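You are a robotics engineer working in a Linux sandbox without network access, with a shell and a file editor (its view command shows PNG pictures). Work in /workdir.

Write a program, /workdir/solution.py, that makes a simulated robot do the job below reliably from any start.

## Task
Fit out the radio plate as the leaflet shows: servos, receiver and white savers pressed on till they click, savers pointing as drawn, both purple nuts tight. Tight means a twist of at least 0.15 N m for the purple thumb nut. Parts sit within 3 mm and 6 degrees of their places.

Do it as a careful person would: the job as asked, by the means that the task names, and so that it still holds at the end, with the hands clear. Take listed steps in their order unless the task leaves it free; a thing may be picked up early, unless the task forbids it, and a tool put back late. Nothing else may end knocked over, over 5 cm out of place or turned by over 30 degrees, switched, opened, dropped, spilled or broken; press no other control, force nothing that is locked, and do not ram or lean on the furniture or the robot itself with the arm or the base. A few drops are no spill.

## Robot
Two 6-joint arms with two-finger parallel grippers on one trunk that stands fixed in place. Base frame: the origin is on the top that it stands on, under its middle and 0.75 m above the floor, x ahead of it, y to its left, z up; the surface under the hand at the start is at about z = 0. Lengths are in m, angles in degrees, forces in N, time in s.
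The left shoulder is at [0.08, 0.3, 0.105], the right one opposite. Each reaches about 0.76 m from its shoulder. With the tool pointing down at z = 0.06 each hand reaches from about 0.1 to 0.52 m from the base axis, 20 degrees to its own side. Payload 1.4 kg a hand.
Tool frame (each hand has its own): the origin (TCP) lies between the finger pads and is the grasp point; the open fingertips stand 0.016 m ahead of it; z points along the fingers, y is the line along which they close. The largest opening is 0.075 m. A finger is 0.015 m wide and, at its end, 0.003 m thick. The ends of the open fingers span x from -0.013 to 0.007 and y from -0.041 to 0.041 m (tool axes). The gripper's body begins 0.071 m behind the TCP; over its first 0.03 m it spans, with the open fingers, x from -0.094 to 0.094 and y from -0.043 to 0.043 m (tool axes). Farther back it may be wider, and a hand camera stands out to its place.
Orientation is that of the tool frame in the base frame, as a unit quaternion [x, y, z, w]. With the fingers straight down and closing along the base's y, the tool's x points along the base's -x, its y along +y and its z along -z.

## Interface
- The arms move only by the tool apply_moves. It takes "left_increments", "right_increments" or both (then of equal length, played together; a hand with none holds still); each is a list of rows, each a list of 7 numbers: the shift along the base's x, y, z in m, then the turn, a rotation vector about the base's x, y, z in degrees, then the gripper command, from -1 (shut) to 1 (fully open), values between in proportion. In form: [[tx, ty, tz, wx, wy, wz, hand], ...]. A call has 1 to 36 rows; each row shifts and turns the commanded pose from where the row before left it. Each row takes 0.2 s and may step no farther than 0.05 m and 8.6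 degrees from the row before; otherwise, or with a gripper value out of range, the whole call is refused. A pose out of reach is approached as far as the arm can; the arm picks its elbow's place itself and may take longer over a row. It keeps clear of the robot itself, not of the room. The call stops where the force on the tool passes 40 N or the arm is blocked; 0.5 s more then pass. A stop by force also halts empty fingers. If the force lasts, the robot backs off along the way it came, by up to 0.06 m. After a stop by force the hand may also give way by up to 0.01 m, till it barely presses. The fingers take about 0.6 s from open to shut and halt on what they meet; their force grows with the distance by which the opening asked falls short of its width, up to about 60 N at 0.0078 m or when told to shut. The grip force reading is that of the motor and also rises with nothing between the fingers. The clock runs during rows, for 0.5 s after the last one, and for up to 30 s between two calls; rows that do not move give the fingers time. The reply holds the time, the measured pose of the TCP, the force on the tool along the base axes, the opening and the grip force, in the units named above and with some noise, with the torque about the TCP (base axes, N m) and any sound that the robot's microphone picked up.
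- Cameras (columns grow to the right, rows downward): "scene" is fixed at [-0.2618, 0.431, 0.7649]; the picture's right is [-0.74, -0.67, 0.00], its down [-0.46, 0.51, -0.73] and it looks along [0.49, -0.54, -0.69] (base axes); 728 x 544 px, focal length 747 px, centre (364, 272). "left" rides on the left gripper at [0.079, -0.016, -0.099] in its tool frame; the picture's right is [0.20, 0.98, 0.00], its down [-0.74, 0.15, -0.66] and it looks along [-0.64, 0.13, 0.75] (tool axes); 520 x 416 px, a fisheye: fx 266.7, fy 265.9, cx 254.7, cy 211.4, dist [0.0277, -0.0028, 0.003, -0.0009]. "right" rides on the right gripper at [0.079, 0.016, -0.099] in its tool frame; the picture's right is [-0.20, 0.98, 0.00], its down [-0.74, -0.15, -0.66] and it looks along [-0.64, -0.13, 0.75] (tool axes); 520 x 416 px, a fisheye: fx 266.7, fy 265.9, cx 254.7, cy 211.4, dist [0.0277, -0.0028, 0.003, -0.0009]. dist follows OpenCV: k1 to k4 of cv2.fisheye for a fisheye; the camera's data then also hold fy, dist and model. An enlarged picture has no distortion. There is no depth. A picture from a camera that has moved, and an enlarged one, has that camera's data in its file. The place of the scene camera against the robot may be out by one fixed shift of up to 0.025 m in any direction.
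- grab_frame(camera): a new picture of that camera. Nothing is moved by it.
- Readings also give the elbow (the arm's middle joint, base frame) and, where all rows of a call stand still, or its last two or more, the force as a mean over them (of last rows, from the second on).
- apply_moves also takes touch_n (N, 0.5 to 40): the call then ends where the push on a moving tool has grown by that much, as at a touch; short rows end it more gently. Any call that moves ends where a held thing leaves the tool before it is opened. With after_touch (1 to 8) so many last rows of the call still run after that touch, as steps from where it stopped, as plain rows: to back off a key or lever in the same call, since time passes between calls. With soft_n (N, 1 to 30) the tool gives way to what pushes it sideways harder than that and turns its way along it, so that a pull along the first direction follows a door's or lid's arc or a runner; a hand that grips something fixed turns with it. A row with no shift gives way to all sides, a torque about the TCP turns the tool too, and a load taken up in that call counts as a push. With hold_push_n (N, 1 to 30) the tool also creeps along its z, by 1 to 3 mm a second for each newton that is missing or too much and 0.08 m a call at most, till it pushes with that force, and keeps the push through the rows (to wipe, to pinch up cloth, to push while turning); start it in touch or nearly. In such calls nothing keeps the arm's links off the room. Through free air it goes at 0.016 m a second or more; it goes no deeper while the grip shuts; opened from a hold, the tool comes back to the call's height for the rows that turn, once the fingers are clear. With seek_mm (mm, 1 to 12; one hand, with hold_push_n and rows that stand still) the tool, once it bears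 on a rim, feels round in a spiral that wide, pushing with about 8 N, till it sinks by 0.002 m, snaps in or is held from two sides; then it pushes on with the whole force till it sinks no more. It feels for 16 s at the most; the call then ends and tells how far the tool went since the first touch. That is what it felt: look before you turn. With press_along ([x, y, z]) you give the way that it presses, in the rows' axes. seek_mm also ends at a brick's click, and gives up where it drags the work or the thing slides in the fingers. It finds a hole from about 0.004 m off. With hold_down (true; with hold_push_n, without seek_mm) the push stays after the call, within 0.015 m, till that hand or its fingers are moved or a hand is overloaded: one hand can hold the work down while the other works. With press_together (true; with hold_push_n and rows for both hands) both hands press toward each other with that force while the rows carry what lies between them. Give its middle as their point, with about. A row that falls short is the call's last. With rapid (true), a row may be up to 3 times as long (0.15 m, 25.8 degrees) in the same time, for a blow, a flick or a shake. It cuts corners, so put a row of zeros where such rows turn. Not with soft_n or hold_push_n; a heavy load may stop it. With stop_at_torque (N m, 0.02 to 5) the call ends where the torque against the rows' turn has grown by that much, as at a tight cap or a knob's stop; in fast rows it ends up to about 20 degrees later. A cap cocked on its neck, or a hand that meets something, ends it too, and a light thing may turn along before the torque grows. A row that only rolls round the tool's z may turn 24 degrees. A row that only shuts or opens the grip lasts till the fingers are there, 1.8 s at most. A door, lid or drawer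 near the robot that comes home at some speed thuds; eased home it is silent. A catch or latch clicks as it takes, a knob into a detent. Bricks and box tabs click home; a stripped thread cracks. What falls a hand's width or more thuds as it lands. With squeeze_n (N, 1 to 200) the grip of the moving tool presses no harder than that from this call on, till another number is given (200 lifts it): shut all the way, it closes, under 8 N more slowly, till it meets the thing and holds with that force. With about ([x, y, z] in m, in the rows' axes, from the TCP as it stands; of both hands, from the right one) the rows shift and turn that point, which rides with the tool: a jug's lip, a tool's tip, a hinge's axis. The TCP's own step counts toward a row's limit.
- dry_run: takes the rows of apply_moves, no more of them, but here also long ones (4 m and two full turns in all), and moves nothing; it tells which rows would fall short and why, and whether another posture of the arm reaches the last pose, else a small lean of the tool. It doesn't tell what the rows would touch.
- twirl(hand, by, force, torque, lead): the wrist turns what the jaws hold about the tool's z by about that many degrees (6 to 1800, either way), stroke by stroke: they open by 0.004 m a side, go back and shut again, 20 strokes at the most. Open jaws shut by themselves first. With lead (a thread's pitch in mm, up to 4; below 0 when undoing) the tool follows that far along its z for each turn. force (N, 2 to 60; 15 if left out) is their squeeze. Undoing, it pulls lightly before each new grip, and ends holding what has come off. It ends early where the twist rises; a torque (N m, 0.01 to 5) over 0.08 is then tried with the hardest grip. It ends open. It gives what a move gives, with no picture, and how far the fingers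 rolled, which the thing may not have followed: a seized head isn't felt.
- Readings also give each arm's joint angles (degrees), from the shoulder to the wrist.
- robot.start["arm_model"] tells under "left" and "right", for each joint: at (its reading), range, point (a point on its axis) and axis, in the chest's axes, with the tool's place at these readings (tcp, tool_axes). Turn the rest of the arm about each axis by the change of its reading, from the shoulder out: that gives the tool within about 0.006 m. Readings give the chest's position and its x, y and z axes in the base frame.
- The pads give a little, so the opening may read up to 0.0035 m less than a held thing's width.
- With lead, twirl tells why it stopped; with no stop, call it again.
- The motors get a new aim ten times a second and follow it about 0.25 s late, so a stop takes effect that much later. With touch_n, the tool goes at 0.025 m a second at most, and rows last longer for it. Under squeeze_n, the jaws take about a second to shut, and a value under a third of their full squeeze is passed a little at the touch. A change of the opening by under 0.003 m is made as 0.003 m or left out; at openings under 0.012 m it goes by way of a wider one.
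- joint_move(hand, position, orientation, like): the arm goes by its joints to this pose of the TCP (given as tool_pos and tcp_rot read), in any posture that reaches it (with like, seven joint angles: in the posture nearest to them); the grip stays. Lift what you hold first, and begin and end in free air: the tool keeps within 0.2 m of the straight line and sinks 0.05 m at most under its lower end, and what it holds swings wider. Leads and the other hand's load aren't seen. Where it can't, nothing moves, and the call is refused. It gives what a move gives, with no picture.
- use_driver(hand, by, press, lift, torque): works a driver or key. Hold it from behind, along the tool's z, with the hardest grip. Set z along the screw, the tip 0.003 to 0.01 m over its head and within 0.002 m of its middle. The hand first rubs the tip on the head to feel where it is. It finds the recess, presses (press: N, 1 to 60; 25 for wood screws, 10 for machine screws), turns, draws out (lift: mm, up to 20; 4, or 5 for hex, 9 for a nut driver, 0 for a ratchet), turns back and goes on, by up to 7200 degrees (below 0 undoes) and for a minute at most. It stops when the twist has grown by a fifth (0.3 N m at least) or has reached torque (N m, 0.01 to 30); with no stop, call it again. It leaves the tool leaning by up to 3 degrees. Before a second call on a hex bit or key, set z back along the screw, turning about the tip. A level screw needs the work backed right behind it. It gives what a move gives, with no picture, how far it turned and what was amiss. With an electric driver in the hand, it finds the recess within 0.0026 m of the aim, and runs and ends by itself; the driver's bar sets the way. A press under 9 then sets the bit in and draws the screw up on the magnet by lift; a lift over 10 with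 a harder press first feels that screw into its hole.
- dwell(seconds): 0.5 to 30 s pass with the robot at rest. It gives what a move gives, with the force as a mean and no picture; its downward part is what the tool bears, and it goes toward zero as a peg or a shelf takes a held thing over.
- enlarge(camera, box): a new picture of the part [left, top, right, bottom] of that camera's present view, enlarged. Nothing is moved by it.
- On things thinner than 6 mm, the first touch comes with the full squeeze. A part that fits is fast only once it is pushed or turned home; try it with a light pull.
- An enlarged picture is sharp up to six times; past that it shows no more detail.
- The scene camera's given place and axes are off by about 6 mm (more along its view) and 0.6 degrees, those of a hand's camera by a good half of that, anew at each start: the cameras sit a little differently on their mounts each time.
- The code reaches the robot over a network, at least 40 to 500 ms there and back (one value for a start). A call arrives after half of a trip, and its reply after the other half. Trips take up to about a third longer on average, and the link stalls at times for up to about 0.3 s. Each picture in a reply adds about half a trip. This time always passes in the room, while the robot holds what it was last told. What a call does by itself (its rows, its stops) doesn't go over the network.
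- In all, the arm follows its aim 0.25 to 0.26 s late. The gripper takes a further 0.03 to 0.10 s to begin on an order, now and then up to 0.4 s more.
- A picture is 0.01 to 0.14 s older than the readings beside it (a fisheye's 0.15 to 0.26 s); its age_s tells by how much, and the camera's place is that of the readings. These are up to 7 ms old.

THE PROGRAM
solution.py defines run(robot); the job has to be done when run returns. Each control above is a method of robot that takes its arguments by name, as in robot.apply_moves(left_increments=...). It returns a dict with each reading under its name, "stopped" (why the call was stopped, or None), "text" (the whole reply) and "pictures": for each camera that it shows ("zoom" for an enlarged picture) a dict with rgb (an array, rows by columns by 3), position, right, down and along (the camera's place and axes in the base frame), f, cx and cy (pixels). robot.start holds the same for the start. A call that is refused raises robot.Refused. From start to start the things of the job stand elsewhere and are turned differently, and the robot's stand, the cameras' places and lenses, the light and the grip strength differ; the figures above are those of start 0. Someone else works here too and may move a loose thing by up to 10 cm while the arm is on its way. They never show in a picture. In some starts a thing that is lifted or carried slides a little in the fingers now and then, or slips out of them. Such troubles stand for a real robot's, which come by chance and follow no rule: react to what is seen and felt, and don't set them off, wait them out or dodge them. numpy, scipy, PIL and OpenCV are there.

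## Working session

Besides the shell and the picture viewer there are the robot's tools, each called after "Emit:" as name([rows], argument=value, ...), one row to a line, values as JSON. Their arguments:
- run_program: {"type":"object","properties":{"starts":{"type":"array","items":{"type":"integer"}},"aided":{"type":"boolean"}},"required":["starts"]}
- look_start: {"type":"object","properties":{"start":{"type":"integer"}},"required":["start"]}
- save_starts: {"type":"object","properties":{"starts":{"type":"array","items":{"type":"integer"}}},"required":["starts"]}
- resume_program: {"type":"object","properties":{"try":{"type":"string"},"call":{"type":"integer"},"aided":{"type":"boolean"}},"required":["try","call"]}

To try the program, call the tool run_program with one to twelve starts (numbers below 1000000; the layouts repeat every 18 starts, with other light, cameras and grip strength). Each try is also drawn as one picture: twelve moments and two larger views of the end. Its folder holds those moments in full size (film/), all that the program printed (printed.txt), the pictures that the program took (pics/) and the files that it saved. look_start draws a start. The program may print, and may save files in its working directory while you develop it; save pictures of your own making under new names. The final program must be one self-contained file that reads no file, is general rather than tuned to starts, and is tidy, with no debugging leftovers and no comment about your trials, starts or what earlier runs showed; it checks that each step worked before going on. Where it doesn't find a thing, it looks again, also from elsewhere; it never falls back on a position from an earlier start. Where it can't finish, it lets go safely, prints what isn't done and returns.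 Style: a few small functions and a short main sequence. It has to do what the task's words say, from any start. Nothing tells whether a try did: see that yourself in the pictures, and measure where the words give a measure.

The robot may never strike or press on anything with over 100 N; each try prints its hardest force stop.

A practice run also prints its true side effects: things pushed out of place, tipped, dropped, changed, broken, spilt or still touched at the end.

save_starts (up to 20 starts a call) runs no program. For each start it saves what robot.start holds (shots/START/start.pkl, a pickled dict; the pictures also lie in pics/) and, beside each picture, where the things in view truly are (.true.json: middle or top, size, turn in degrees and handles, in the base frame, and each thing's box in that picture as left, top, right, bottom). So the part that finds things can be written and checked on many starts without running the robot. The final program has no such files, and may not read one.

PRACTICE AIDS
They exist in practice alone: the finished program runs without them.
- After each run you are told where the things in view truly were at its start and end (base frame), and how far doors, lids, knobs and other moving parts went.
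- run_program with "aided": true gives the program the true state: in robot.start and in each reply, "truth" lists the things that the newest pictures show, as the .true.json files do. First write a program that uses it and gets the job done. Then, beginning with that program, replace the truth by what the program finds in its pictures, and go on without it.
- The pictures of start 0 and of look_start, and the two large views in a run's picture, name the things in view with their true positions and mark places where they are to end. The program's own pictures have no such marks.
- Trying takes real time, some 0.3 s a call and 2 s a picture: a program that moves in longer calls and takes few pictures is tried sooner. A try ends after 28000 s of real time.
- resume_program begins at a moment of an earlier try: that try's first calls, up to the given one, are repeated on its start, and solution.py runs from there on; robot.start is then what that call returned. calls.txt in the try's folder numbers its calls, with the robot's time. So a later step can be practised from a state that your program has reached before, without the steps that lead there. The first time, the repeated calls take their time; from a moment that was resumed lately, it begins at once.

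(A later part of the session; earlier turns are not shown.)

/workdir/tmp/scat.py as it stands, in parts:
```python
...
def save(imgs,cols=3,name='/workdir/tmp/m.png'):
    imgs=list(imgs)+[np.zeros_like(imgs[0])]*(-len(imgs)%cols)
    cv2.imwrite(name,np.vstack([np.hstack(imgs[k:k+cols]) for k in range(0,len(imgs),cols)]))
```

View /workdir/tmp/m.png

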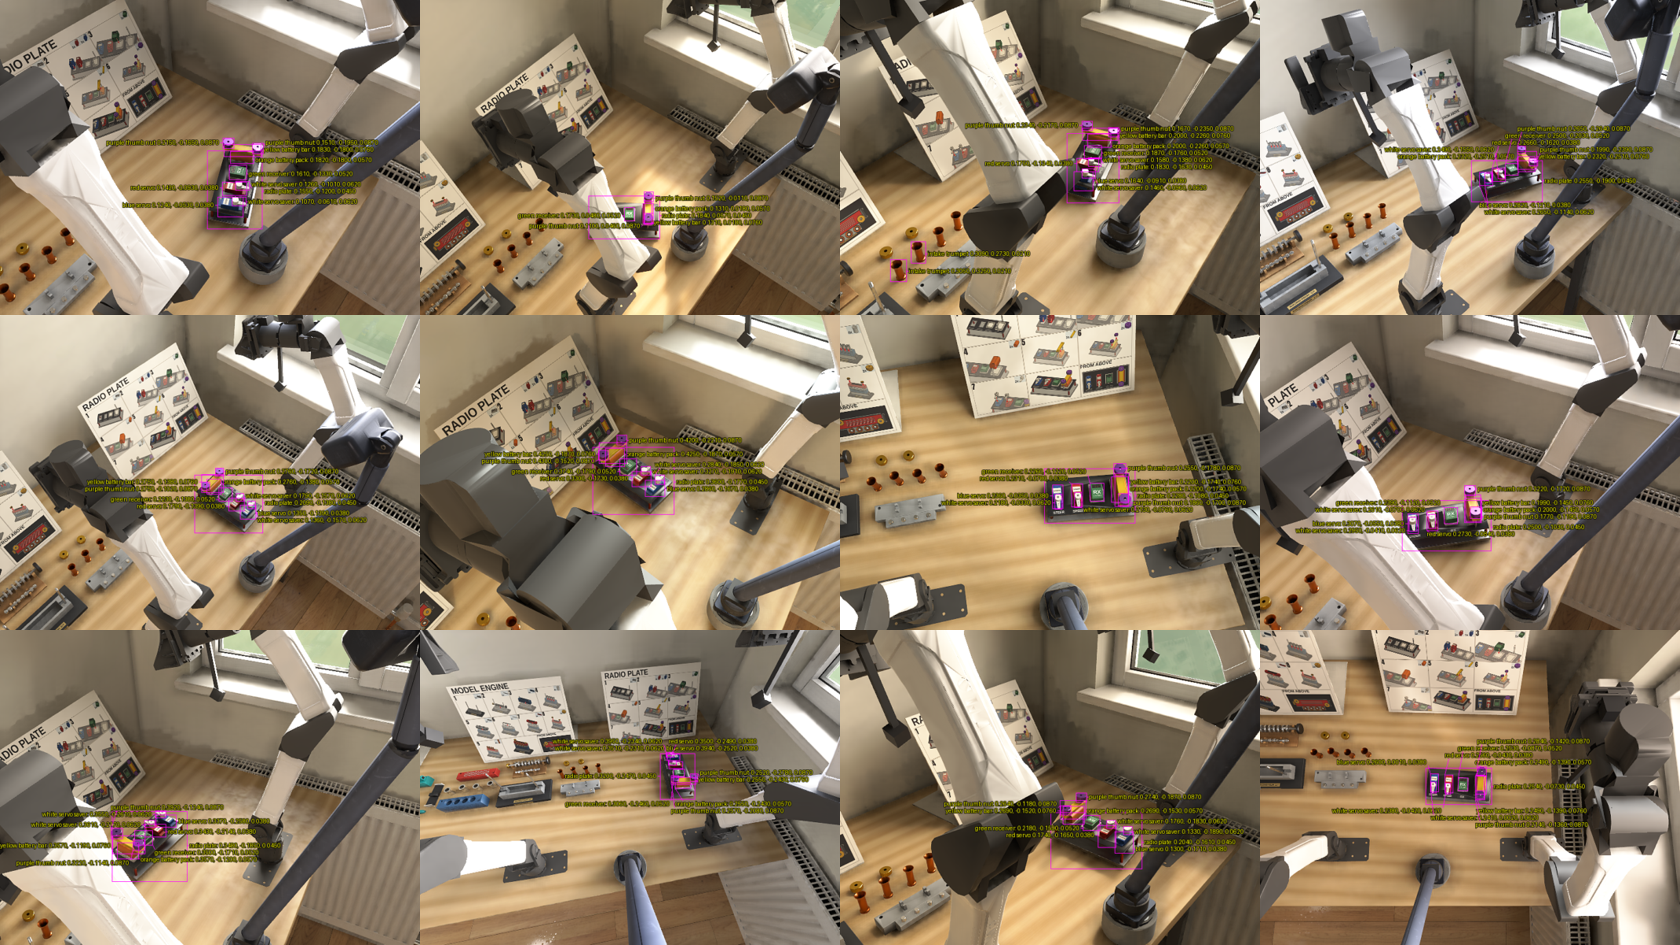

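Emit:
run_program(starts=[2028,2029,2030,2031,2032,2033,2035,2038,2039,2040,2042,2043])

```text
start 2028: the program ran to its end; ended at 1582 s after 685 calls; force stops 0; side effects: none; picture: runs/072_start2028/film.png
truly, at the start (base frame, m): radio plate middle [0.187, -0.089, 0.045], turned -114.0 degrees; orange battery pack middle [0.329, -0.06, 0.015], turned 92.0 degrees; yellow battery bar middle [0.343, -0.348, 0.004], turned -99.0 degrees; blue servo middle [0.325, -0.135, 0.01], turned 28.0 degrees; white servo saver middle [0.42, -0.322, 0.006], turned 78.0 degrees; red servo middle [0.32, 0.078, 0.01], turned 41.0 degrees; white servo saver middle [0.182, 0.067, 0.006], turned -138.0 degrees; green receiver middle [0.36, -0.235, 0.009], turned 0.0 degrees; purple thumb nut middle [0.338, 0.006, 0.008], turned 51.0 degrees; purple thumb nut middle [0.489, -0.354, 0.008], turned 131.0 degrees; intake trumpet middle [0.409, 0.273, 0.021], turned -90.0 degrees; intake trumpet middle [0.405, 0.325, 0.021], turned -90.0 degrees; intake trumpet middle [0.405, 0.221, 0.021], turned -90.0 degrees; brass thumb nut middle [0.47, 0.31, 0.008], turned -90.0 degrees; cylinder head middle [0.324, 0.25, 0.017], turned -90.0 degrees; brass thumb nut middle [0.47, 0.245, 0.008], turned -90.0 degrees
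truly, at the end (base frame, m): radio plate middle [0.186, -0.089, 0.045], turned -115.0 degrees; orange battery pack middle [0.158, -0.148, 0.057], turned -115.0 degrees; yellow battery bar middle [0.157, -0.148, 0.076], turned -115.0 degrees; blue servo middle [0.218, -0.022, 0.038], turned -115.0 degrees; white servo saver middle [0.182, -0.054, 0.062], turned -115.0 degrees; red servo middle [0.199, -0.062, 0.038], turned -116.0 degrees; green receiver middle [0.18, -0.102, 0.052], turned -116.0 degrees; purple thumb nut middle [0.189, -0.164, 0.087], turned -151.0 degrees; purple thumb nut middle [0.126, -0.134, 0.087], turned -115.0 degrees
Setback with the steering servo: it does not lie as it did.
The radio plate is fitted out.

start 2029: the program ran to its end; ended at 1776 s after 834 calls; force stops 0; side effects: none; picture: runs/072_start2029/film.png
truly, at the start (base frame, m): radio plate middle [0.183, -0.081, 0.045], turned -175.0 degrees; orange battery pack middle [0.412, -0.244, 0.015], turned -64.0 degrees; yellow battery bar middle [0.437, -0.307, 0.004], turned -102.0 degrees; blue servo middle [0.494, -0.035, 0.01], turned -65.0 degrees; white servo saver middle [0.282, -0.266, 0.006], turned -49.0 degrees; red servo middle [0.379, 0.055, 0.01], turned -75.0 degrees; white servo saver middle [0.345, -0.059, 0.006], turned 172.0 degrees; green receiver middle [0.472, -0.182, 0.009], turned 110.0 degrees; purple thumb nut middle [0.497, -0.254, 0.008], turned 112.0 degrees; purple thumb nut middle [0.347, -0.175, 0.008], turned -1.0 degrees; intake trumpet middle [0.409, 0.273, 0.021], turned -90.0 degrees; intake trumpet middle [0.405, 0.325, 0.021], turned -90.0 degrees; intake trumpet middle [0.405, 0.221, 0.021], turned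 -90.0 degrees; brass thumb nut middle [0.47, 0.31, 0.008], turned -90.0 degrees; cylinder head middle [0.324, 0.25, 0.017], turned -90.0 degrees; brass thumb nut middle [0.47, 0.245, 0.008], turned -90.0 degrees
truly, at the end (base frame, m): radio plate middle [0.181, -0.08, 0.045], turned -175.0 degrees; orange battery pack middle [0.116, -0.087, 0.057], turned 5.0 degrees; yellow battery bar middle [0.116, -0.087, 0.076], turned 5.0 degrees; blue servo middle [0.255, -0.074, 0.038], turned -175.0 degrees; white servo saver middle [0.254, -0.055, 0.062], turned -175.0 degrees; red servo middle [0.211, -0.078, 0.038], turned -176.0 degrees; white servo saver middle [0.21, -0.059, 0.062], turned -175.0 degrees; green receiver middle [0.168, -0.082, 0.052], turned -174.0 degrees; purple thumb nut middle [0.113, -0.052, 0.087], turned 66.0 degrees; purple thumb nut middle [0.119, -0.121, 0.087], turned 101.0 degrees
Setback with the steering servo: a move was cut short.
Setback with the steering servo: it does not lie as it did.
The radio plate is fitted out.

start 2030: the program ran to its end; ended at 1561 s after 743 calls; force stops 0; side effects: none; picture: runs/072_start2030/film.png
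truly, at the start (base frame, m): radio plate middle [0.316, -0.188, 0.045], turned -81.0 degrees; orange battery pack middle [0.17, -0.206, 0.015], turned 44.0 degrees; yellow battery bar middle [0.33, -0.356, 0.004], turned -77.0 degrees; blue servo middle [0.479, -0.212, 0.01], turned -177.0 degrees; white servo saver middle [0.505, -0.069, 0.006], turned 107.0 degrees; red servo middle [0.434, -0.008, 0.01], turned -138.0 degrees; white servo saver middle [0.337, 0.053, 0.006], turned 18.0 degrees; green receiver middle [0.337, -0.032, 0.009], turned -82.0 degrees; purple thumb nut middle [0.408, -0.409, 0.008], turned 96.0 degrees; purple thumb nut middle [0.429, -0.299, 0.008], turned 96.0 degrees; intake trumpet middle [0.405, 0.275, 0.021], turned -90.0 degrees; intake trumpet middle [0.409, 0.223, 0.021], turned -90.0 degrees; brass thumb nut middle [0.47, 0.26, 0.008], turned -90.0 degrees; intake trumpet middle [0.405, 0.171, 0.021], turned -90.0 degrees; cylinder head middle [0.324, 0.2, 0.017], turned -90.0 degrees; brass thumb nut middle [0.47, 0.195, 0.008], turned -90.0 degrees
truly, at the end (base frame, m): radio plate middle [0.316, -0.188, 0.045], turned -81.0 degrees; orange battery pack middle [0.326, -0.254, 0.057], turned 99.0 degrees; yellow battery bar middle [0.326, -0.253, 0.076], turned -81.0 degrees; blue servo middle [0.304, -0.115, 0.038], turned -81.0 degrees; white servo saver middle [0.293, -0.161, 0.062], turned -81.0 degrees; red servo middle [0.311, -0.159, 0.038], turned -81.0 degrees; white servo saver middle [0.286, -0.118, 0.062], turned -82.0 degrees; green receiver middle [0.318, -0.202, 0.052], turned -81.0 degrees; purple thumb nut middle [0.361, -0.248, 0.087], turned 164.0 degrees; purple thumb nut middle [0.292, -0.259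, 0.087], turned 169.0 degrees
The radio plate is fitted out.

start 2031: the program ran to its end; ended at 1650 s after 656 calls; force stops 0; side effects: none; picture: runs/072_start2031/film.png
truly, at the start (base frame, m): radio plate middle [0.334, -0.134, 0.045], turned -90.0 degrees; orange battery pack middle [0.142, -0.228, 0.015], turned 155.0 degrees; yellow battery bar middle [0.229, -0.369, 0.004], turned -103.0 degrees; blue servo middle [0.431, 0.076, 0.01], turned 29.0 degrees; white servo saver middle [0.421, -0.271, 0.006], turned 35.0 degrees; red servo middle [0.228, -0.184, 0.01], turned -81.0 degrees; white servo saver middle [0.494, -0.18, 0.006], turned 170.0 degrees; green receiver middle [0.176, 0.001, 0.009], turned 4.0 degrees; purple thumb nut middle [0.436, -0.003, 0.008], turned -59.0 degrees; purple thumb nut middle [0.402, -0.345, 0.008], turned -117.0 degrees; intake trumpet middle [0.409, 0.273, 0.021], turned -90.0 degrees; intake trumpet middle [0.405, 0.325, 0.021], turned -90.0 degrees; intake trumpet middle [0.405, 0.221, 0.021], turned -90.0 degrees; brass thumb nut middle [0.47, 0.31, 0.008], turned -90.0 degrees; cylinder head middle [0.324, 0.25, 0.017], turned -90.0 degrees; brass thumb nut middle [0.47, 0.245, 0.008], turned -90.0 degrees
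truly, at the end (base frame, m): radio plate middle [0.334, -0.134, 0.045], turned -91.0 degrees; orange battery pack middle [0.333, -0.2, 0.057], turned -90.0 degrees; yellow battery bar middle [0.333, -0.2, 0.076], turned -91.0 degrees; blue servo middle [0.335, -0.06, 0.038], turned -91.0 degrees; white servo saver middle [0.316, -0.104, 0.062], turned -90.0 degrees; red servo middle [0.334, -0.104, 0.038], turned -91.0 degrees; white servo saver middle [0.317, -0.06, 0.062], turned -90.0 degrees; green receiver middle [0.334, -0.148, 0.052], turned -91.0 degrees; purple thumb nut middle [0.368, -0.2, 0.087], turned -39.0 degrees; purple thumb nut middle [0.298, -0.2, 0.087], turned -35.0 degrees; intake trumpet middle [0.405, 0.325, 0.021], turned -90.0 degrees
The radio plate is fitted out.

start 2032: the program ran to its end; ended at 1962 s after 867 calls; force stops 0; side effects: none; picture: runs/072_start2032/film.png
truly, at the start (base frame, m): radio plate middle [0.194, -0.059, 0.045], turned -177.0 degrees; orange battery pack middle [0.166, -0.201, 0.015], turned -144.0 degrees; yellow battery bar middle [0.318, -0.276, 0.004], turned -99.0 degrees; blue servo middle [0.239, 0.132, 0.01], turned -56.0 degrees; white servo saver middle [0.329, 0.02, 0.006], turned -110.0 degrees; red servo middle [0.394, 0.064, 0.01], turned 108.0 degrees; white servo saver middle [0.344, -0.063, 0.006], turned 65.0 degrees; green receiver middle [0.336, -0.194, 0.009], turned -84.0 degrees; purple thumb nut middle [0.354, 0.179, 0.008], turned -180.0 degrees; purple thumb nut middle [0.182, -0.284, 0.008], turned 120.0 degrees; intake trumpet middle [0.355, 0.271, 0.021], turned -90.0 degrees; intake trumpet middle [0.359, 0.323, 0.021], turned -90.0 degrees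; brass thumb nut middle [0.42, 0.295, 0.008], turned -90.0 degrees; brass thumb nut middle [0.42, 0.36, 0.008], turned -90.0 degrees; intake trumpet middle [0.359, 0.219, 0.021], turned -90.0 degrees; intake trumpet middle [0.355, 0.375, 0.021], turned -90.0 degrees
truly, at the end (base frame, m): radio plate middle [0.194, -0.058, 0.045], turned -179.0 degrees; orange battery pack middle [0.128, -0.059, 0.057], turned 1.0 degrees; yellow battery bar middle [0.129, -0.059, 0.076], turned 1.0 degrees; blue servo middle [0.268, -0.056, 0.038], turned -179.0 degrees; white servo saver middle [0.268, -0.038, 0.062], turned -178.0 degrees; red servo middle [0.224, -0.057, 0.038], turned -179.0 degrees; white servo saver middle [0.224, -0.039, 0.062], turned -179.0 degrees; green receiver middle [0.18, -0.058, 0.052], turned -179.0 degrees; purple thumb nut middle [0.127, -0.024, 0.087], turned -148.0 degrees; purple thumb nut middle [0.129, -0.094, 0.087], turned -71.0 degrees
Setback with the first nut: a move was cut short.
Setback with the speed saver: it is not in the fingers as it should be.
The radio plate is fitted out.

start 2033: the program ran to its end; ended at 1645 s after 710 calls; force stops 0; side effects: none; picture: runs/072_start2033/film.png
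truly, at the start (base frame, m): radio plate middle [0.27, -0.19, 0.045], turned -174.0 degrees; orange battery pack middle [0.472, -0.268, 0.015], turned 115.0 degrees; yellow battery bar middle [0.253, -0.351, 0.004], turned -115.0 degrees; blue servo middle [0.426, -0.033, 0.01], turned 11.0 degrees; white servo saver middle [0.298, 0.073, 0.006], turned 1.0 degrees; red servo middle [0.126, 0.086, 0.01], turned -54.0 degrees; white servo saver middle [0.248, 0.103, 0.006], turned -67.0 degrees; green receiver middle [0.412, -0.095, 0.009], turned 121.0 degrees; purple thumb nut middle [0.409, -0.16, 0.008], turned -119.0 degrees; purple thumb nut middle [0.46, -0.327, 0.008], turned -164.0 degrees; intake trumpet middle [0.409, 0.273, 0.021], turned -90.0 degrees; intake trumpet middle [0.405, 0.325, 0.021], turned -90.0 degrees; intake trumpet middle [0.405, 0.221, 0.021], turned -90.0 degrees; brass thumb nut middle [0.47, 0.31, 0.008], turned -90.0 degrees; cylinder head middle [0.324, 0.25, 0.017], turned -90.0 degrees; brass thumb nut middle [0.47, 0.245, 0.008], turned -90.0 degrees
truly, at the end (base frame, m): radio plate middle [0.27, -0.191, 0.045], turned -173.0 degrees; orange battery pack middle [0.205, -0.199, 0.057], turned -173.0 degrees; yellow battery bar middle [0.204, -0.199, 0.076], turned 7.0 degrees; blue servo middle [0.343, -0.182, 0.038], turned -173.0 degrees; white servo saver middle [0.298, -0.169, 0.062], turned -173.0 degrees; red servo middle [0.3, -0.187, 0.038], turned -173.0 degrees; white servo saver middle [0.341, -0.163, 0.062], turned -173.0 degrees; green receiver middle [0.256, -0.192, 0.052], turned -174.0 degrees; purple thumb nut middle [0.209, -0.233, 0.087], turned -2.0 degrees; purple thumb nut middle [0.2, -0.164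, 0.087], turned -62.0 degrees
Setback with the speed servo: it is not in the fingers as it should be.
The radio plate is fitted out.

start 2035: the program ran to its end; ended at 2095 s after 903 calls; force stops 0; side effects: none; picture: runs/072_start2035/film.png
truly, at the start (base frame, m): radio plate middle [0.186, 0.058, 0.045], turned -145.0 degrees; orange battery pack middle [0.305, -0.206, 0.015], turned -9.0 degrees; yellow battery bar middle [0.274, -0.328, 0.004], turned -87.0 degrees; blue servo middle [0.272, -0.114, 0.01], turned 117.0 degrees; white servo saver middle [0.215, -0.12, 0.006], turned 1.0 degrees; red servo middle [0.19, -0.215, 0.01], turned 64.0 degrees; white servo saver middle [0.335, -0.097, 0.006], turned -81.0 degrees; green receiver middle [0.367, 0.068, 0.009], turned 122.0 degrees; purple thumb nut middle [0.401, -0.142, 0.008], turned 30.0 degrees; purple thumb nut middle [0.397, -0.221, 0.008], turned 172.0 degrees; intake trumpet middle [0.355, 0.271, 0.021], turned -90.0 degrees; intake trumpet middle [0.359, 0.323, 0.021], turned -90.0 degrees; brass thumb nut middle [0.42, 0.295, 0.008], turned -90.0 degrees; intake trumpet middle [0.359, 0.219, 0.021], turned -90.0 degrees; brass thumb nut middle [0.42, 0.36, 0.008], turned -90.0 degrees; intake trumpet middle [0.355, 0.375, 0.021], turned -90.0 degrees
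truly, at the end (base frame, m): radio plate middle [0.184, 0.058, 0.045], turned -144.0 degrees; orange battery pack middle [0.131, 0.02, 0.057], turned 36.0 degrees; yellow battery bar middle [0.131, 0.02, 0.076], turned 36.0 degrees; blue servo middle [0.244, 0.101, 0.038], turned -145.0 degrees; white servo saver middle [0.198, 0.09, 0.062], turned -144.0 degrees; red servo middle [0.208, 0.075, 0.038], turned -144.0 degrees; white servo saver middle [0.233, 0.116, 0.062], turned -145.0 degrees; green receiver middle [0.173, 0.05, 0.052], turned -144.0 degrees; purple thumb nut middle [0.151, -0.009, 0.087], turned 84.0 degrees; purple thumb nut middle [0.11, 0.048, 0.087], turned -44.0 degrees
Setback with the speed servo: it is not in the fingers as it should be.
Setback with the speed servo: a move was cut short.
The radio plate is fitted out.

start 2038: the program ran to its end; ended at 1949 s after 772 calls; force stops 0; side effects: none; picture: runs/072_start2038/film.png
truly, at the start (base frame, m): radio plate middle [0.209, -0.138, 0.045], turned 1.0 degrees; orange battery pack middle [0.409, -0.134, 0.015], turned 153.0 degrees; yellow battery bar middle [0.224, -0.33, 0.004], turned -97.0 degrees; blue servo middle [0.11, -0.006, 0.01], turned -34.0 degrees; white servo saver middle [0.444, 0.062, 0.006], turned 45.0 degrees; red servo middle [0.556, 0.098, 0.01], turned 126.0 degrees; white servo saver middle [0.342, -0.001, 0.006], turned 134.0 degrees; green receiver middle [0.351, -0.261, 0.009], turned -67.0 degrees; purple thumb nut middle [0.466, -0.113, 0.008], turned -86.0 degrees; purple thumb nut middle [0.368, -0.195, 0.008], turned 74.0 degrees; intake trumpet middle [0.409, 0.273, 0.021], turned -90.0 degrees; intake trumpet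 middle [0.405, 0.325, 0.021], turned -90.0 degrees; intake trumpet middle [0.405, 0.221, 0.021], turned -90.0 degrees; brass thumb nut middle [0.47, 0.31, 0.008], turned -90.0 degrees; cylinder head middle [0.324, 0.25, 0.017], turned -90.0 degrees; brass thumb nut middle [0.47, 0.245, 0.008], turned -90.0 degrees
truly, at the end (base frame, m): radio plate middle [0.209, -0.138, 0.045], turned 1.0 degrees; orange battery pack middle [0.275, -0.138, 0.057], turned 1.0 degrees; yellow battery bar middle [0.275, -0.138, 0.076], turned 0.0 degrees; blue servo middle [0.135, -0.139, 0.038], turned 0.0 degrees; white servo saver middle [0.179, -0.157, 0.062], turned 1.0 degrees; red servo middle [0.179, -0.139, 0.038], turned 0.0 degrees; white servo saver middle [0.135, -0.157, 0.062], turned 0.0 degrees; green receiver middle [0.223, -0.138, 0.052], turned 0.0 degrees; purple thumb nut middle [0.275, -0.103, 0.087], turned -107.0 degrees; purple thumb nut middle [0.276, -0.173, 0.087], turned -139.0 degrees
Setback with the battery: it does not lie in its place.
Setback with the speed saver: it is not in the fingers as it should be.
The radio plate is fitted out.

start 2039: the program ran to its end; ended at 2048 s after 788 calls; force stops 0; side effects: none; picture: runs/072_start2039/film.png
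truly, at the start (base frame, m): radio plate middle [0.36, -0.178, 0.045], turned -7.0 degrees; orange battery pack middle [0.259, 0.005, 0.015], turned 75.0 degrees; yellow battery bar middle [0.269, -0.325, 0.004], turned -80.0 degrees; blue servo middle [0.155, -0.254, 0.01], turned 55.0 degrees; white servo saver middle [0.508, 0.143, 0.006], turned -149.0 degrees; red servo middle [0.164, 0.027, 0.01], turned -117.0 degrees; white servo saver middle [0.269, 0.067, 0.006], turned -15.0 degrees; green receiver middle [0.412, 0.06, 0.009], turned 144.0 degrees; purple thumb nut middle [0.357, -0.321, 0.008], turned 139.0 degrees; purple thumb nut middle [0.381, -0.079, 0.008], turned -14.0 degrees; intake trumpet middle [0.355, 0.271, 0.021], turned -90.0 degrees; intake trumpet middle [0.359, 0.323, 0.021], turned -90.0 degrees; brass thumb nut middle [0.42, 0.295, 0.008], turned -90.0 degrees; intake trumpet middle [0.359, 0.219, 0.021], turned -90.0 degrees; brass thumb nut middle [0.42, 0.36, 0.008], turned -90.0 degrees; intake trumpet middle [0.355, 0.375, 0.021], turned -90.0 degrees
truly, at the end (base frame, m): radio plate middle [0.36, -0.177, 0.045], turned -8.0 degrees; orange battery pack middle [0.425, -0.187, 0.057], turned 172.0 degrees; yellow battery bar middle [0.425, -0.187, 0.076], turned -8.0 degrees; blue servo middle [0.287, -0.167, 0.038], turned -8.0 degrees; white servo saver middle [0.328, -0.191, 0.062], turned -8.0 degrees; red servo middle [0.33, -0.173, 0.038], turned -8.0 degrees; white servo saver middle [0.284, -0.185, 0.062], turned -8.0 degrees; green receiver middle [0.374, -0.179, 0.052], turned -8.0 degrees; purple thumb nut middle [0.42, -0.221, 0.087], turned -147.0 degrees; purple thumb nut middle [0.43, -0.151, 0.087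], turned -76.0 degrees
Setback with the steering servo: a move was cut short.
Setback with the speed saver: something is in the way.
The radio plate is fitted out.

start 2040: the program ran to its end; ended at 1867 s after 779 calls; force stops 0; side effects: none; picture: runs/072_start2040/film.png
truly, at the start (base frame, m): radio plate middle [0.227, -0.108, 0.045], turned -96.0 degrees; orange battery pack middle [0.421, -0.133, 0.015], turned 96.0 degrees; yellow battery bar middle [0.396, -0.286, 0.004], turned -129.0 degrees; blue servo middle [0.096, 0.069, 0.01], turned 58.0 degrees; white servo saver middle [0.299, 0.053, 0.006], turned 53.0 degrees; red servo middle [0.207, 0.074, 0.01], turned 45.0 degrees; white servo saver middle [0.366, 0.126, 0.006], turned -132.0 degrees; green receiver middle [0.155, 0.212, 0.009], turned -147.0 degrees; purple thumb nut middle [0.456, 0.092, 0.008], turned 74.0 degrees; purple thumb nut middle [0.41, 0.034, 0.008], turned 87.0 degrees; intake trumpet middle [0.355, 0.271, 0.021], turned -90.0 degrees; brass thumb nut middle [0.42, 0.295, 0.008], turned -90.0 degrees; intake trumpet middle [0.359, 0.323, 0.021], turned -90.0 degrees; brass thumb nut middle [0.42, 0.36, 0.008], turned -90.0 degrees; intake trumpet middle [0.359, 0.219, 0.021], turned -90.0 degrees; intake trumpet middle [0.355, 0.375, 0.021], turned -90.0 degrees
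truly, at the end (base frame, m): radio plate middle [0.227, -0.108, 0.045], turned -97.0 degrees; orange battery pack middle [0.22, -0.173, 0.057], turned 83.0 degrees; yellow battery bar middle [0.22, -0.174, 0.076], turned -97.0 degrees; blue servo middle [0.236, -0.035, 0.038], turned -97.0 degrees; white servo saver middle [0.218, -0.033, 0.062], turned -96.0 degrees; red servo middle [0.231, -0.079, 0.038], turned -97.0 degrees; white servo saver middle [0.213, -0.077, 0.062], turned -96.0 degrees; green receiver middle [0.226, -0.122, 0.052], turned -97.0 degrees; purple thumb nut middle [0.185, -0.17, 0.087], turned 23.0 degrees; purple thumb nut middle [0.255, -0.178, 0.087], turned 37.0 degrees
The radio plate is fitted out.

start 2042: the program ran to its end; ended at 1738 s after 736 calls; force stops 0; side effects: none; picture: runs/072_start2042/film.png
truly, at the start (base frame, m): radio plate middle [0.348, -0.185, 0.045], turned 82.0 degrees; orange battery pack middle [0.164, -0.349, 0.015], turned -145.0 degrees; yellow battery bar middle [0.188, -0.531, 0.004], turned -100.0 degrees; blue servo middle [0.336, -0.376, 0.01], turned 18.0 degrees; white servo saver middle [0.428, -0.325, 0.006], turned 67.0 degrees; red servo middle [0.461, -0.187, 0.01], turned 59.0 degrees; white servo saver middle [0.245, -0.164, 0.006], turned 92.0 degrees; green receiver middle [0.458, -0.572, 0.009], turned 74.0 degrees; purple thumb nut middle [0.364, -0.588, 0.008], turned -172.0 degrees; purple thumb nut middle [0.481, -0.409, 0.008], turned -31.0 degrees; camshaft middle [0.45, 0.27, 0.019], turned -90.0 degrees; engine crankcase middle [0.345, 0.27, 0.07], turned -90.0 degrees; crankshaft middle [0.487, 0.269, 0.025], turned -90.0 degrees; wooden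 shaft rest middle [0.47, 0.27, 0.015], turned -90.0 degrees; intake trumpet middle [0.405, 0.125, 0.021], turned -90.0 degrees; brass thumb nut middle [0.47, 0.11, 0.008], turned -90.0 degrees
truly, at the end (base frame, m): radio plate middle [0.347, -0.185, 0.045], turned 82.0 degrees; orange battery pack middle [0.356, -0.119, 0.057], turned -98.0 degrees; yellow battery bar middle [0.356, -0.119, 0.076], turned -99.0 degrees; blue servo middle [0.337, -0.258, 0.038], turned 82.0 degrees; white servo saver middle [0.361, -0.217, 0.062], turned 81.0 degrees; red servo middle [0.343, -0.215, 0.038], turned 82.0 degrees; white servo saver middle [0.355, -0.261, 0.062], turned 82.0 degrees; green receiver middle [0.349, -0.171, 0.052], turned 82.0 degrees; purple thumb nut middle [0.391, -0.125, 0.087], turned -113.0 degrees; purple thumb nut middle [0.322, -0.115, 0.087], turned -25.0 degrees
Setback with the steering servo: it does not lie as it did.
Setback with the speed saver: it is not in the fingers as it should be.
The radio plate is fitted out.

start 2043: the program ran to its end; ended at 1608 s after 832 calls; force stops 0; side effects: none; picture: runs/072_start2043/film.png
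truly, at the start (base frame, m): radio plate middle [0.321, -0.248, 0.045], turned 177.0 degrees; orange battery pack middle [0.468, -0.401, 0.015], turned -6.0 degrees; yellow battery bar middle [0.364, -0.362, 0.004], turned -114.0 degrees; blue servo middle [0.092, -0.091, 0.01], turned -25.0 degrees; white servo saver middle [0.498, -0.144, 0.006], turned -166.0 degrees; red servo middle [0.504, 0.067, 0.01], turned 0.0 degrees; white servo saver middle [0.414, -0.041, 0.006], turned 81.0 degrees; green receiver middle [0.427, -0.127, 0.009], turned -101.0 degrees; purple thumb nut middle [0.503, -0.274, 0.008], turned -144.0 degrees; purple thumb nut middle [0.397, -0.473, 0.008], turned 168.0 degrees; intake trumpet middle [0.405, 0.225, 0.021], turned -90.0 degrees; camshaft middle [0.45, 0.37, 0.019], turned -90.0 degrees; engine crankcase middle [0.345, 0.37, 0.07], turned -90.0 degrees; crankshaft middle [0.487, 0.369, 0.025], turned -90.0 degrees; brass thumb nut middle [0.47, 0.21, 0.008], turned -90.0 degrees; intake trumpet middle [0.409, 0.173, 0.021], turned -90.0 degrees
truly, at the end (base frame, m): radio plate middle [0.32, -0.248, 0.045], turned 177.0 degrees; blue servo middle [0.394, -0.252, 0.038], turned 177.0 degrees; white servo saver middle [0.351, -0.231, 0.062], turned 177.0 degrees; red servo middle [0.35, -0.25, 0.038], turned 177.0 degrees; white servo saver middle [0.395, -0.234, 0.062], turned 177.0 degrees; green receiver middle [0.306, -0.247, 0.052], turned 177.0 degrees
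Setback with the steering servo: a move was cut short.
Setback with the steering servo: a move was cut short.
Setback with the steering servo: it does not lie as it did.
Setback with the steering servo: it is not in the fingers as it should be.
Setback with the first nut: it does not lie as it did.
The radio plate is fitted out.
```

```bash
cd /workdir && cmp final.py solution.py && echo same && wc -l solution.py && ls runs | grep -E '^07[12]' && ls runs/072_start2028 runs/072_start2028/film runs/072_start2043/film
```

```text
same
1760 solution.py
071_start2016
071_start2017
071_start2018
071_start2019
071_start2020
071_start2021
071_start2022
071_start2023
071_start2024
071_start2025
071_start2026
071_start2027
072_start2028
072_start2029
072_start2030
072_start2031
072_start2032
072_start2033
072_start2035
072_start2038
072_start2039
072_start2040
072_start2042
072_start2043
runs/072_start2028:
calls.txt
film
film.png
pics
printed.txt
solution.py

runs/072_start2028/film:
00_0s.png
01_42s.png
02_76s.png
03_180s.png
04_270s.png
05_409s.png
06_547s.png
07_649s.png
08_799s.png
09_1098s.png
10_1369s.png
11_1582s.png

runs/072_start2043/film:
00_0s.png
01_52s.png
02_122s.png
03_203s.png
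04_307s.png
05_536s.png
06_620s.png
07_747s.png
08_906s.png
09_1116s.png
10_1493s.png
11_1608s.png
```

View /workdir/runs/072_start2028/film.png

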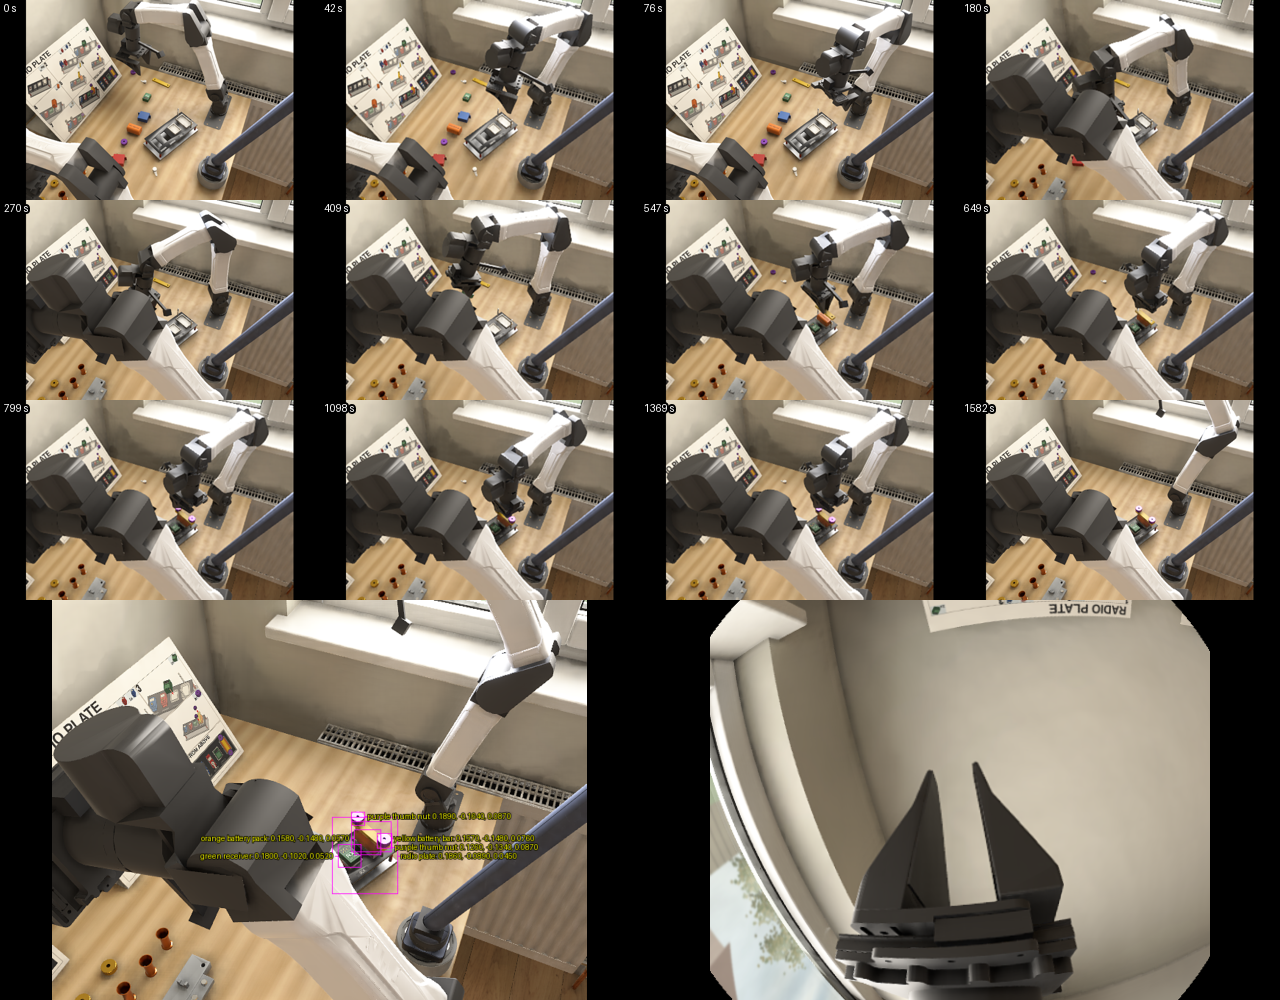

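View /workdir/runs/072_start2043/film.png

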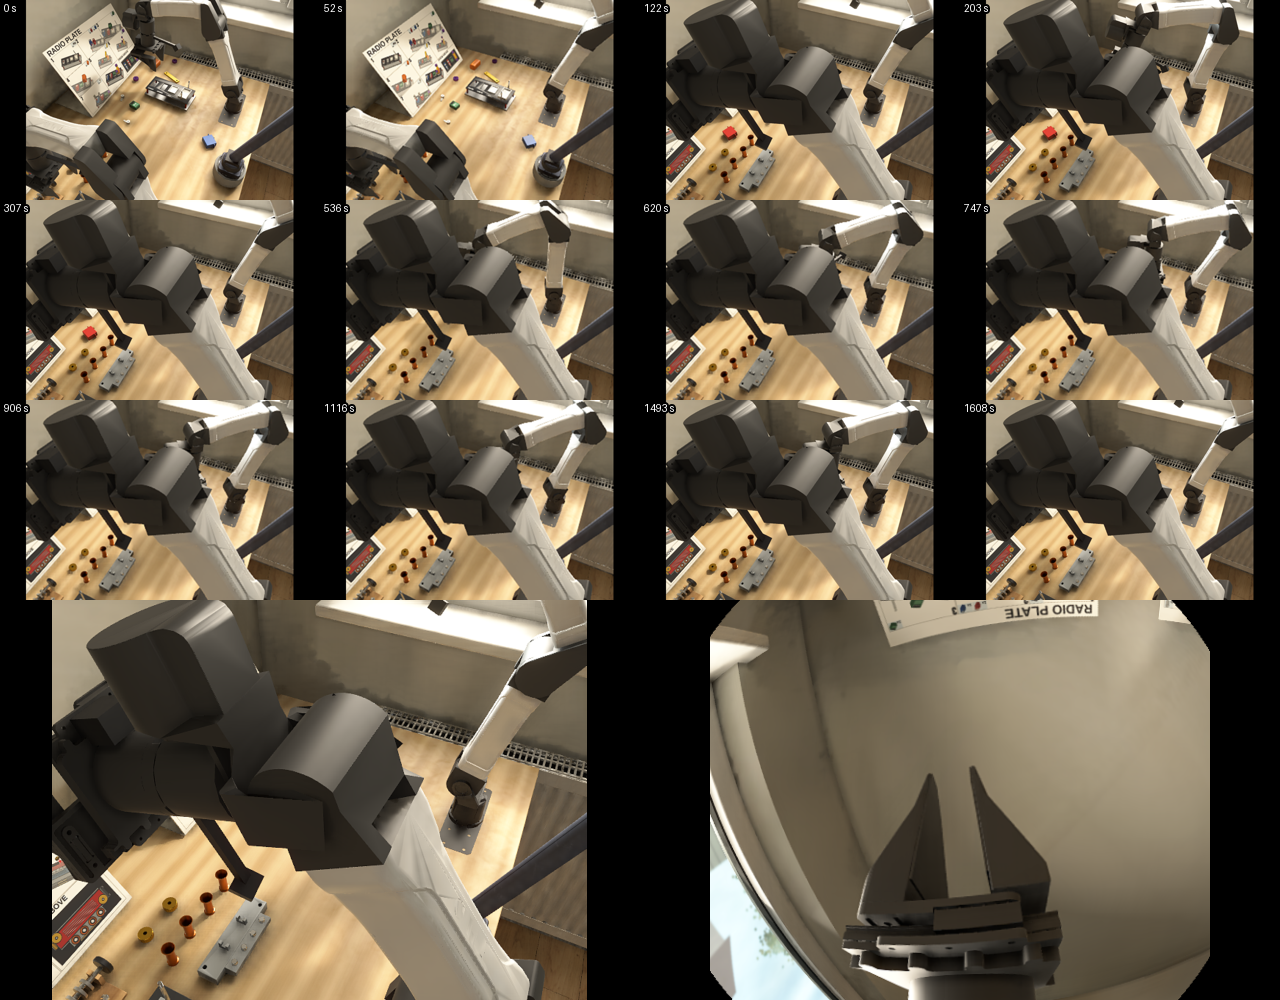

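```bash
cd /workdir && for s in 2028 2043; do echo == $s; cat runs/072_start$s/printed.txt | tail -20; ls runs/072_start$s/pics | grep png | tail -14; tail -22 runs/072_start$s/calls.txt | cut -c1-170; done
```

```text
== 2028
Setback with the steering servo: it does not lie as it did.
The radio plate is fitted out.
707_zoom.png
708_scene.png
710_zoom.png
716_zoom.png
719_zoom.png
720_zoom.png
723_zoom.png
724_zoom.png
727_zoom.png
728_zoom.png
730_zoom.png
731_zoom.png
736_zoom.png
737_zoom.png
664 1545.7 s apply_moves
665 1545.8 s enlarge
666 1546.6 s enlarge
667 1549.0 s apply_moves
668 1551.8 s apply_moves
669 1551.9 s enlarge
670 1552.7 s enlarge
671 1555.7 s apply_moves
672 1558.5 s apply_moves
673 1558.7 s enlarge
674 1559.5 s enlarge
675 1562.0 s apply_moves
676 1562.2 s enlarge
677 1562.9 s enlarge
678 1564.7 s apply_moves
679 1567.7 s apply_moves
680 1569.2 s apply_moves
681 1571.6 s apply_moves
682 1571.7 s enlarge
683 1572.0 s enlarge
684 1580.9 s apply_moves
685 1582.3 s apply_moves
== 2043
Setback with the steering servo: a move was cut short.
Setback with the steering servo: a move was cut short.
Setback with the steering servo: it does not lie as it did.
Setback with the steering servo: it is not in the fingers as it should be.
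Setback with the first nut: it does not lie as it did.
The radio plate is fitted out.
849_zoom.png
850_zoom.png
852_zoom.png
859_zoom.png
861_zoom.png
862_zoom.png
865_zoom.png
866_zoom.png
869_zoom.png
870_zoom.png
872_zoom.png
873_zoom.png
878_zoom.png
879_zoom.png
811 1571.3 s enlarge
812 1577.1 s apply_moves
813 1577.2 s enlarge
814 1578.0 s enlarge
815 1580.6 s apply_moves
816 1583.3 s apply_moves
817 1583.4 s enlarge
818 1584.2 s enlarge
819 1587.3 s apply_moves
820 1590.0 s apply_moves
821 1590.1 s enlarge
822 1590.7 s enlarge
823 1593.4 s apply_moves
824 1593.5 s enlarge
825 1594.2 s enlarge
826 1595.9 s apply_moves
827 1598.8 s apply_moves
828 1600.2 s apply_moves
829 1602.5 s apply_moves
830 1602.6 s enlarge
831 1602.8 s enlarge
832 1607.8 s apply_moves
```

```bash
cd /workdir && python3 -c "
from PIL import Image
for s,fs in ((2028,['730_zoom','731_zoom','736_zoom','737_zoom']),(2043,['872_zoom','873_zoom','878_zoom','879_zoom'])):
    ims=[Image.open(f'runs/072_start{s}/pics/{f}.png').convert('RGB') for f in fs]
    w=max(i.width for i in ims);h=max(i.height for i in ims)
    m=Image.new('RGB',(2*w,2*h))
    for k,i in enumerate(ims): m.paste(i,((k%2)*w,(k//2)*h))
    m.thumbnail((1500,1500)); m.save(f'tmp/end_{s}.png'); print(m.size)
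"
```

```text
(1040, 1040)
(1040, 1040)
```

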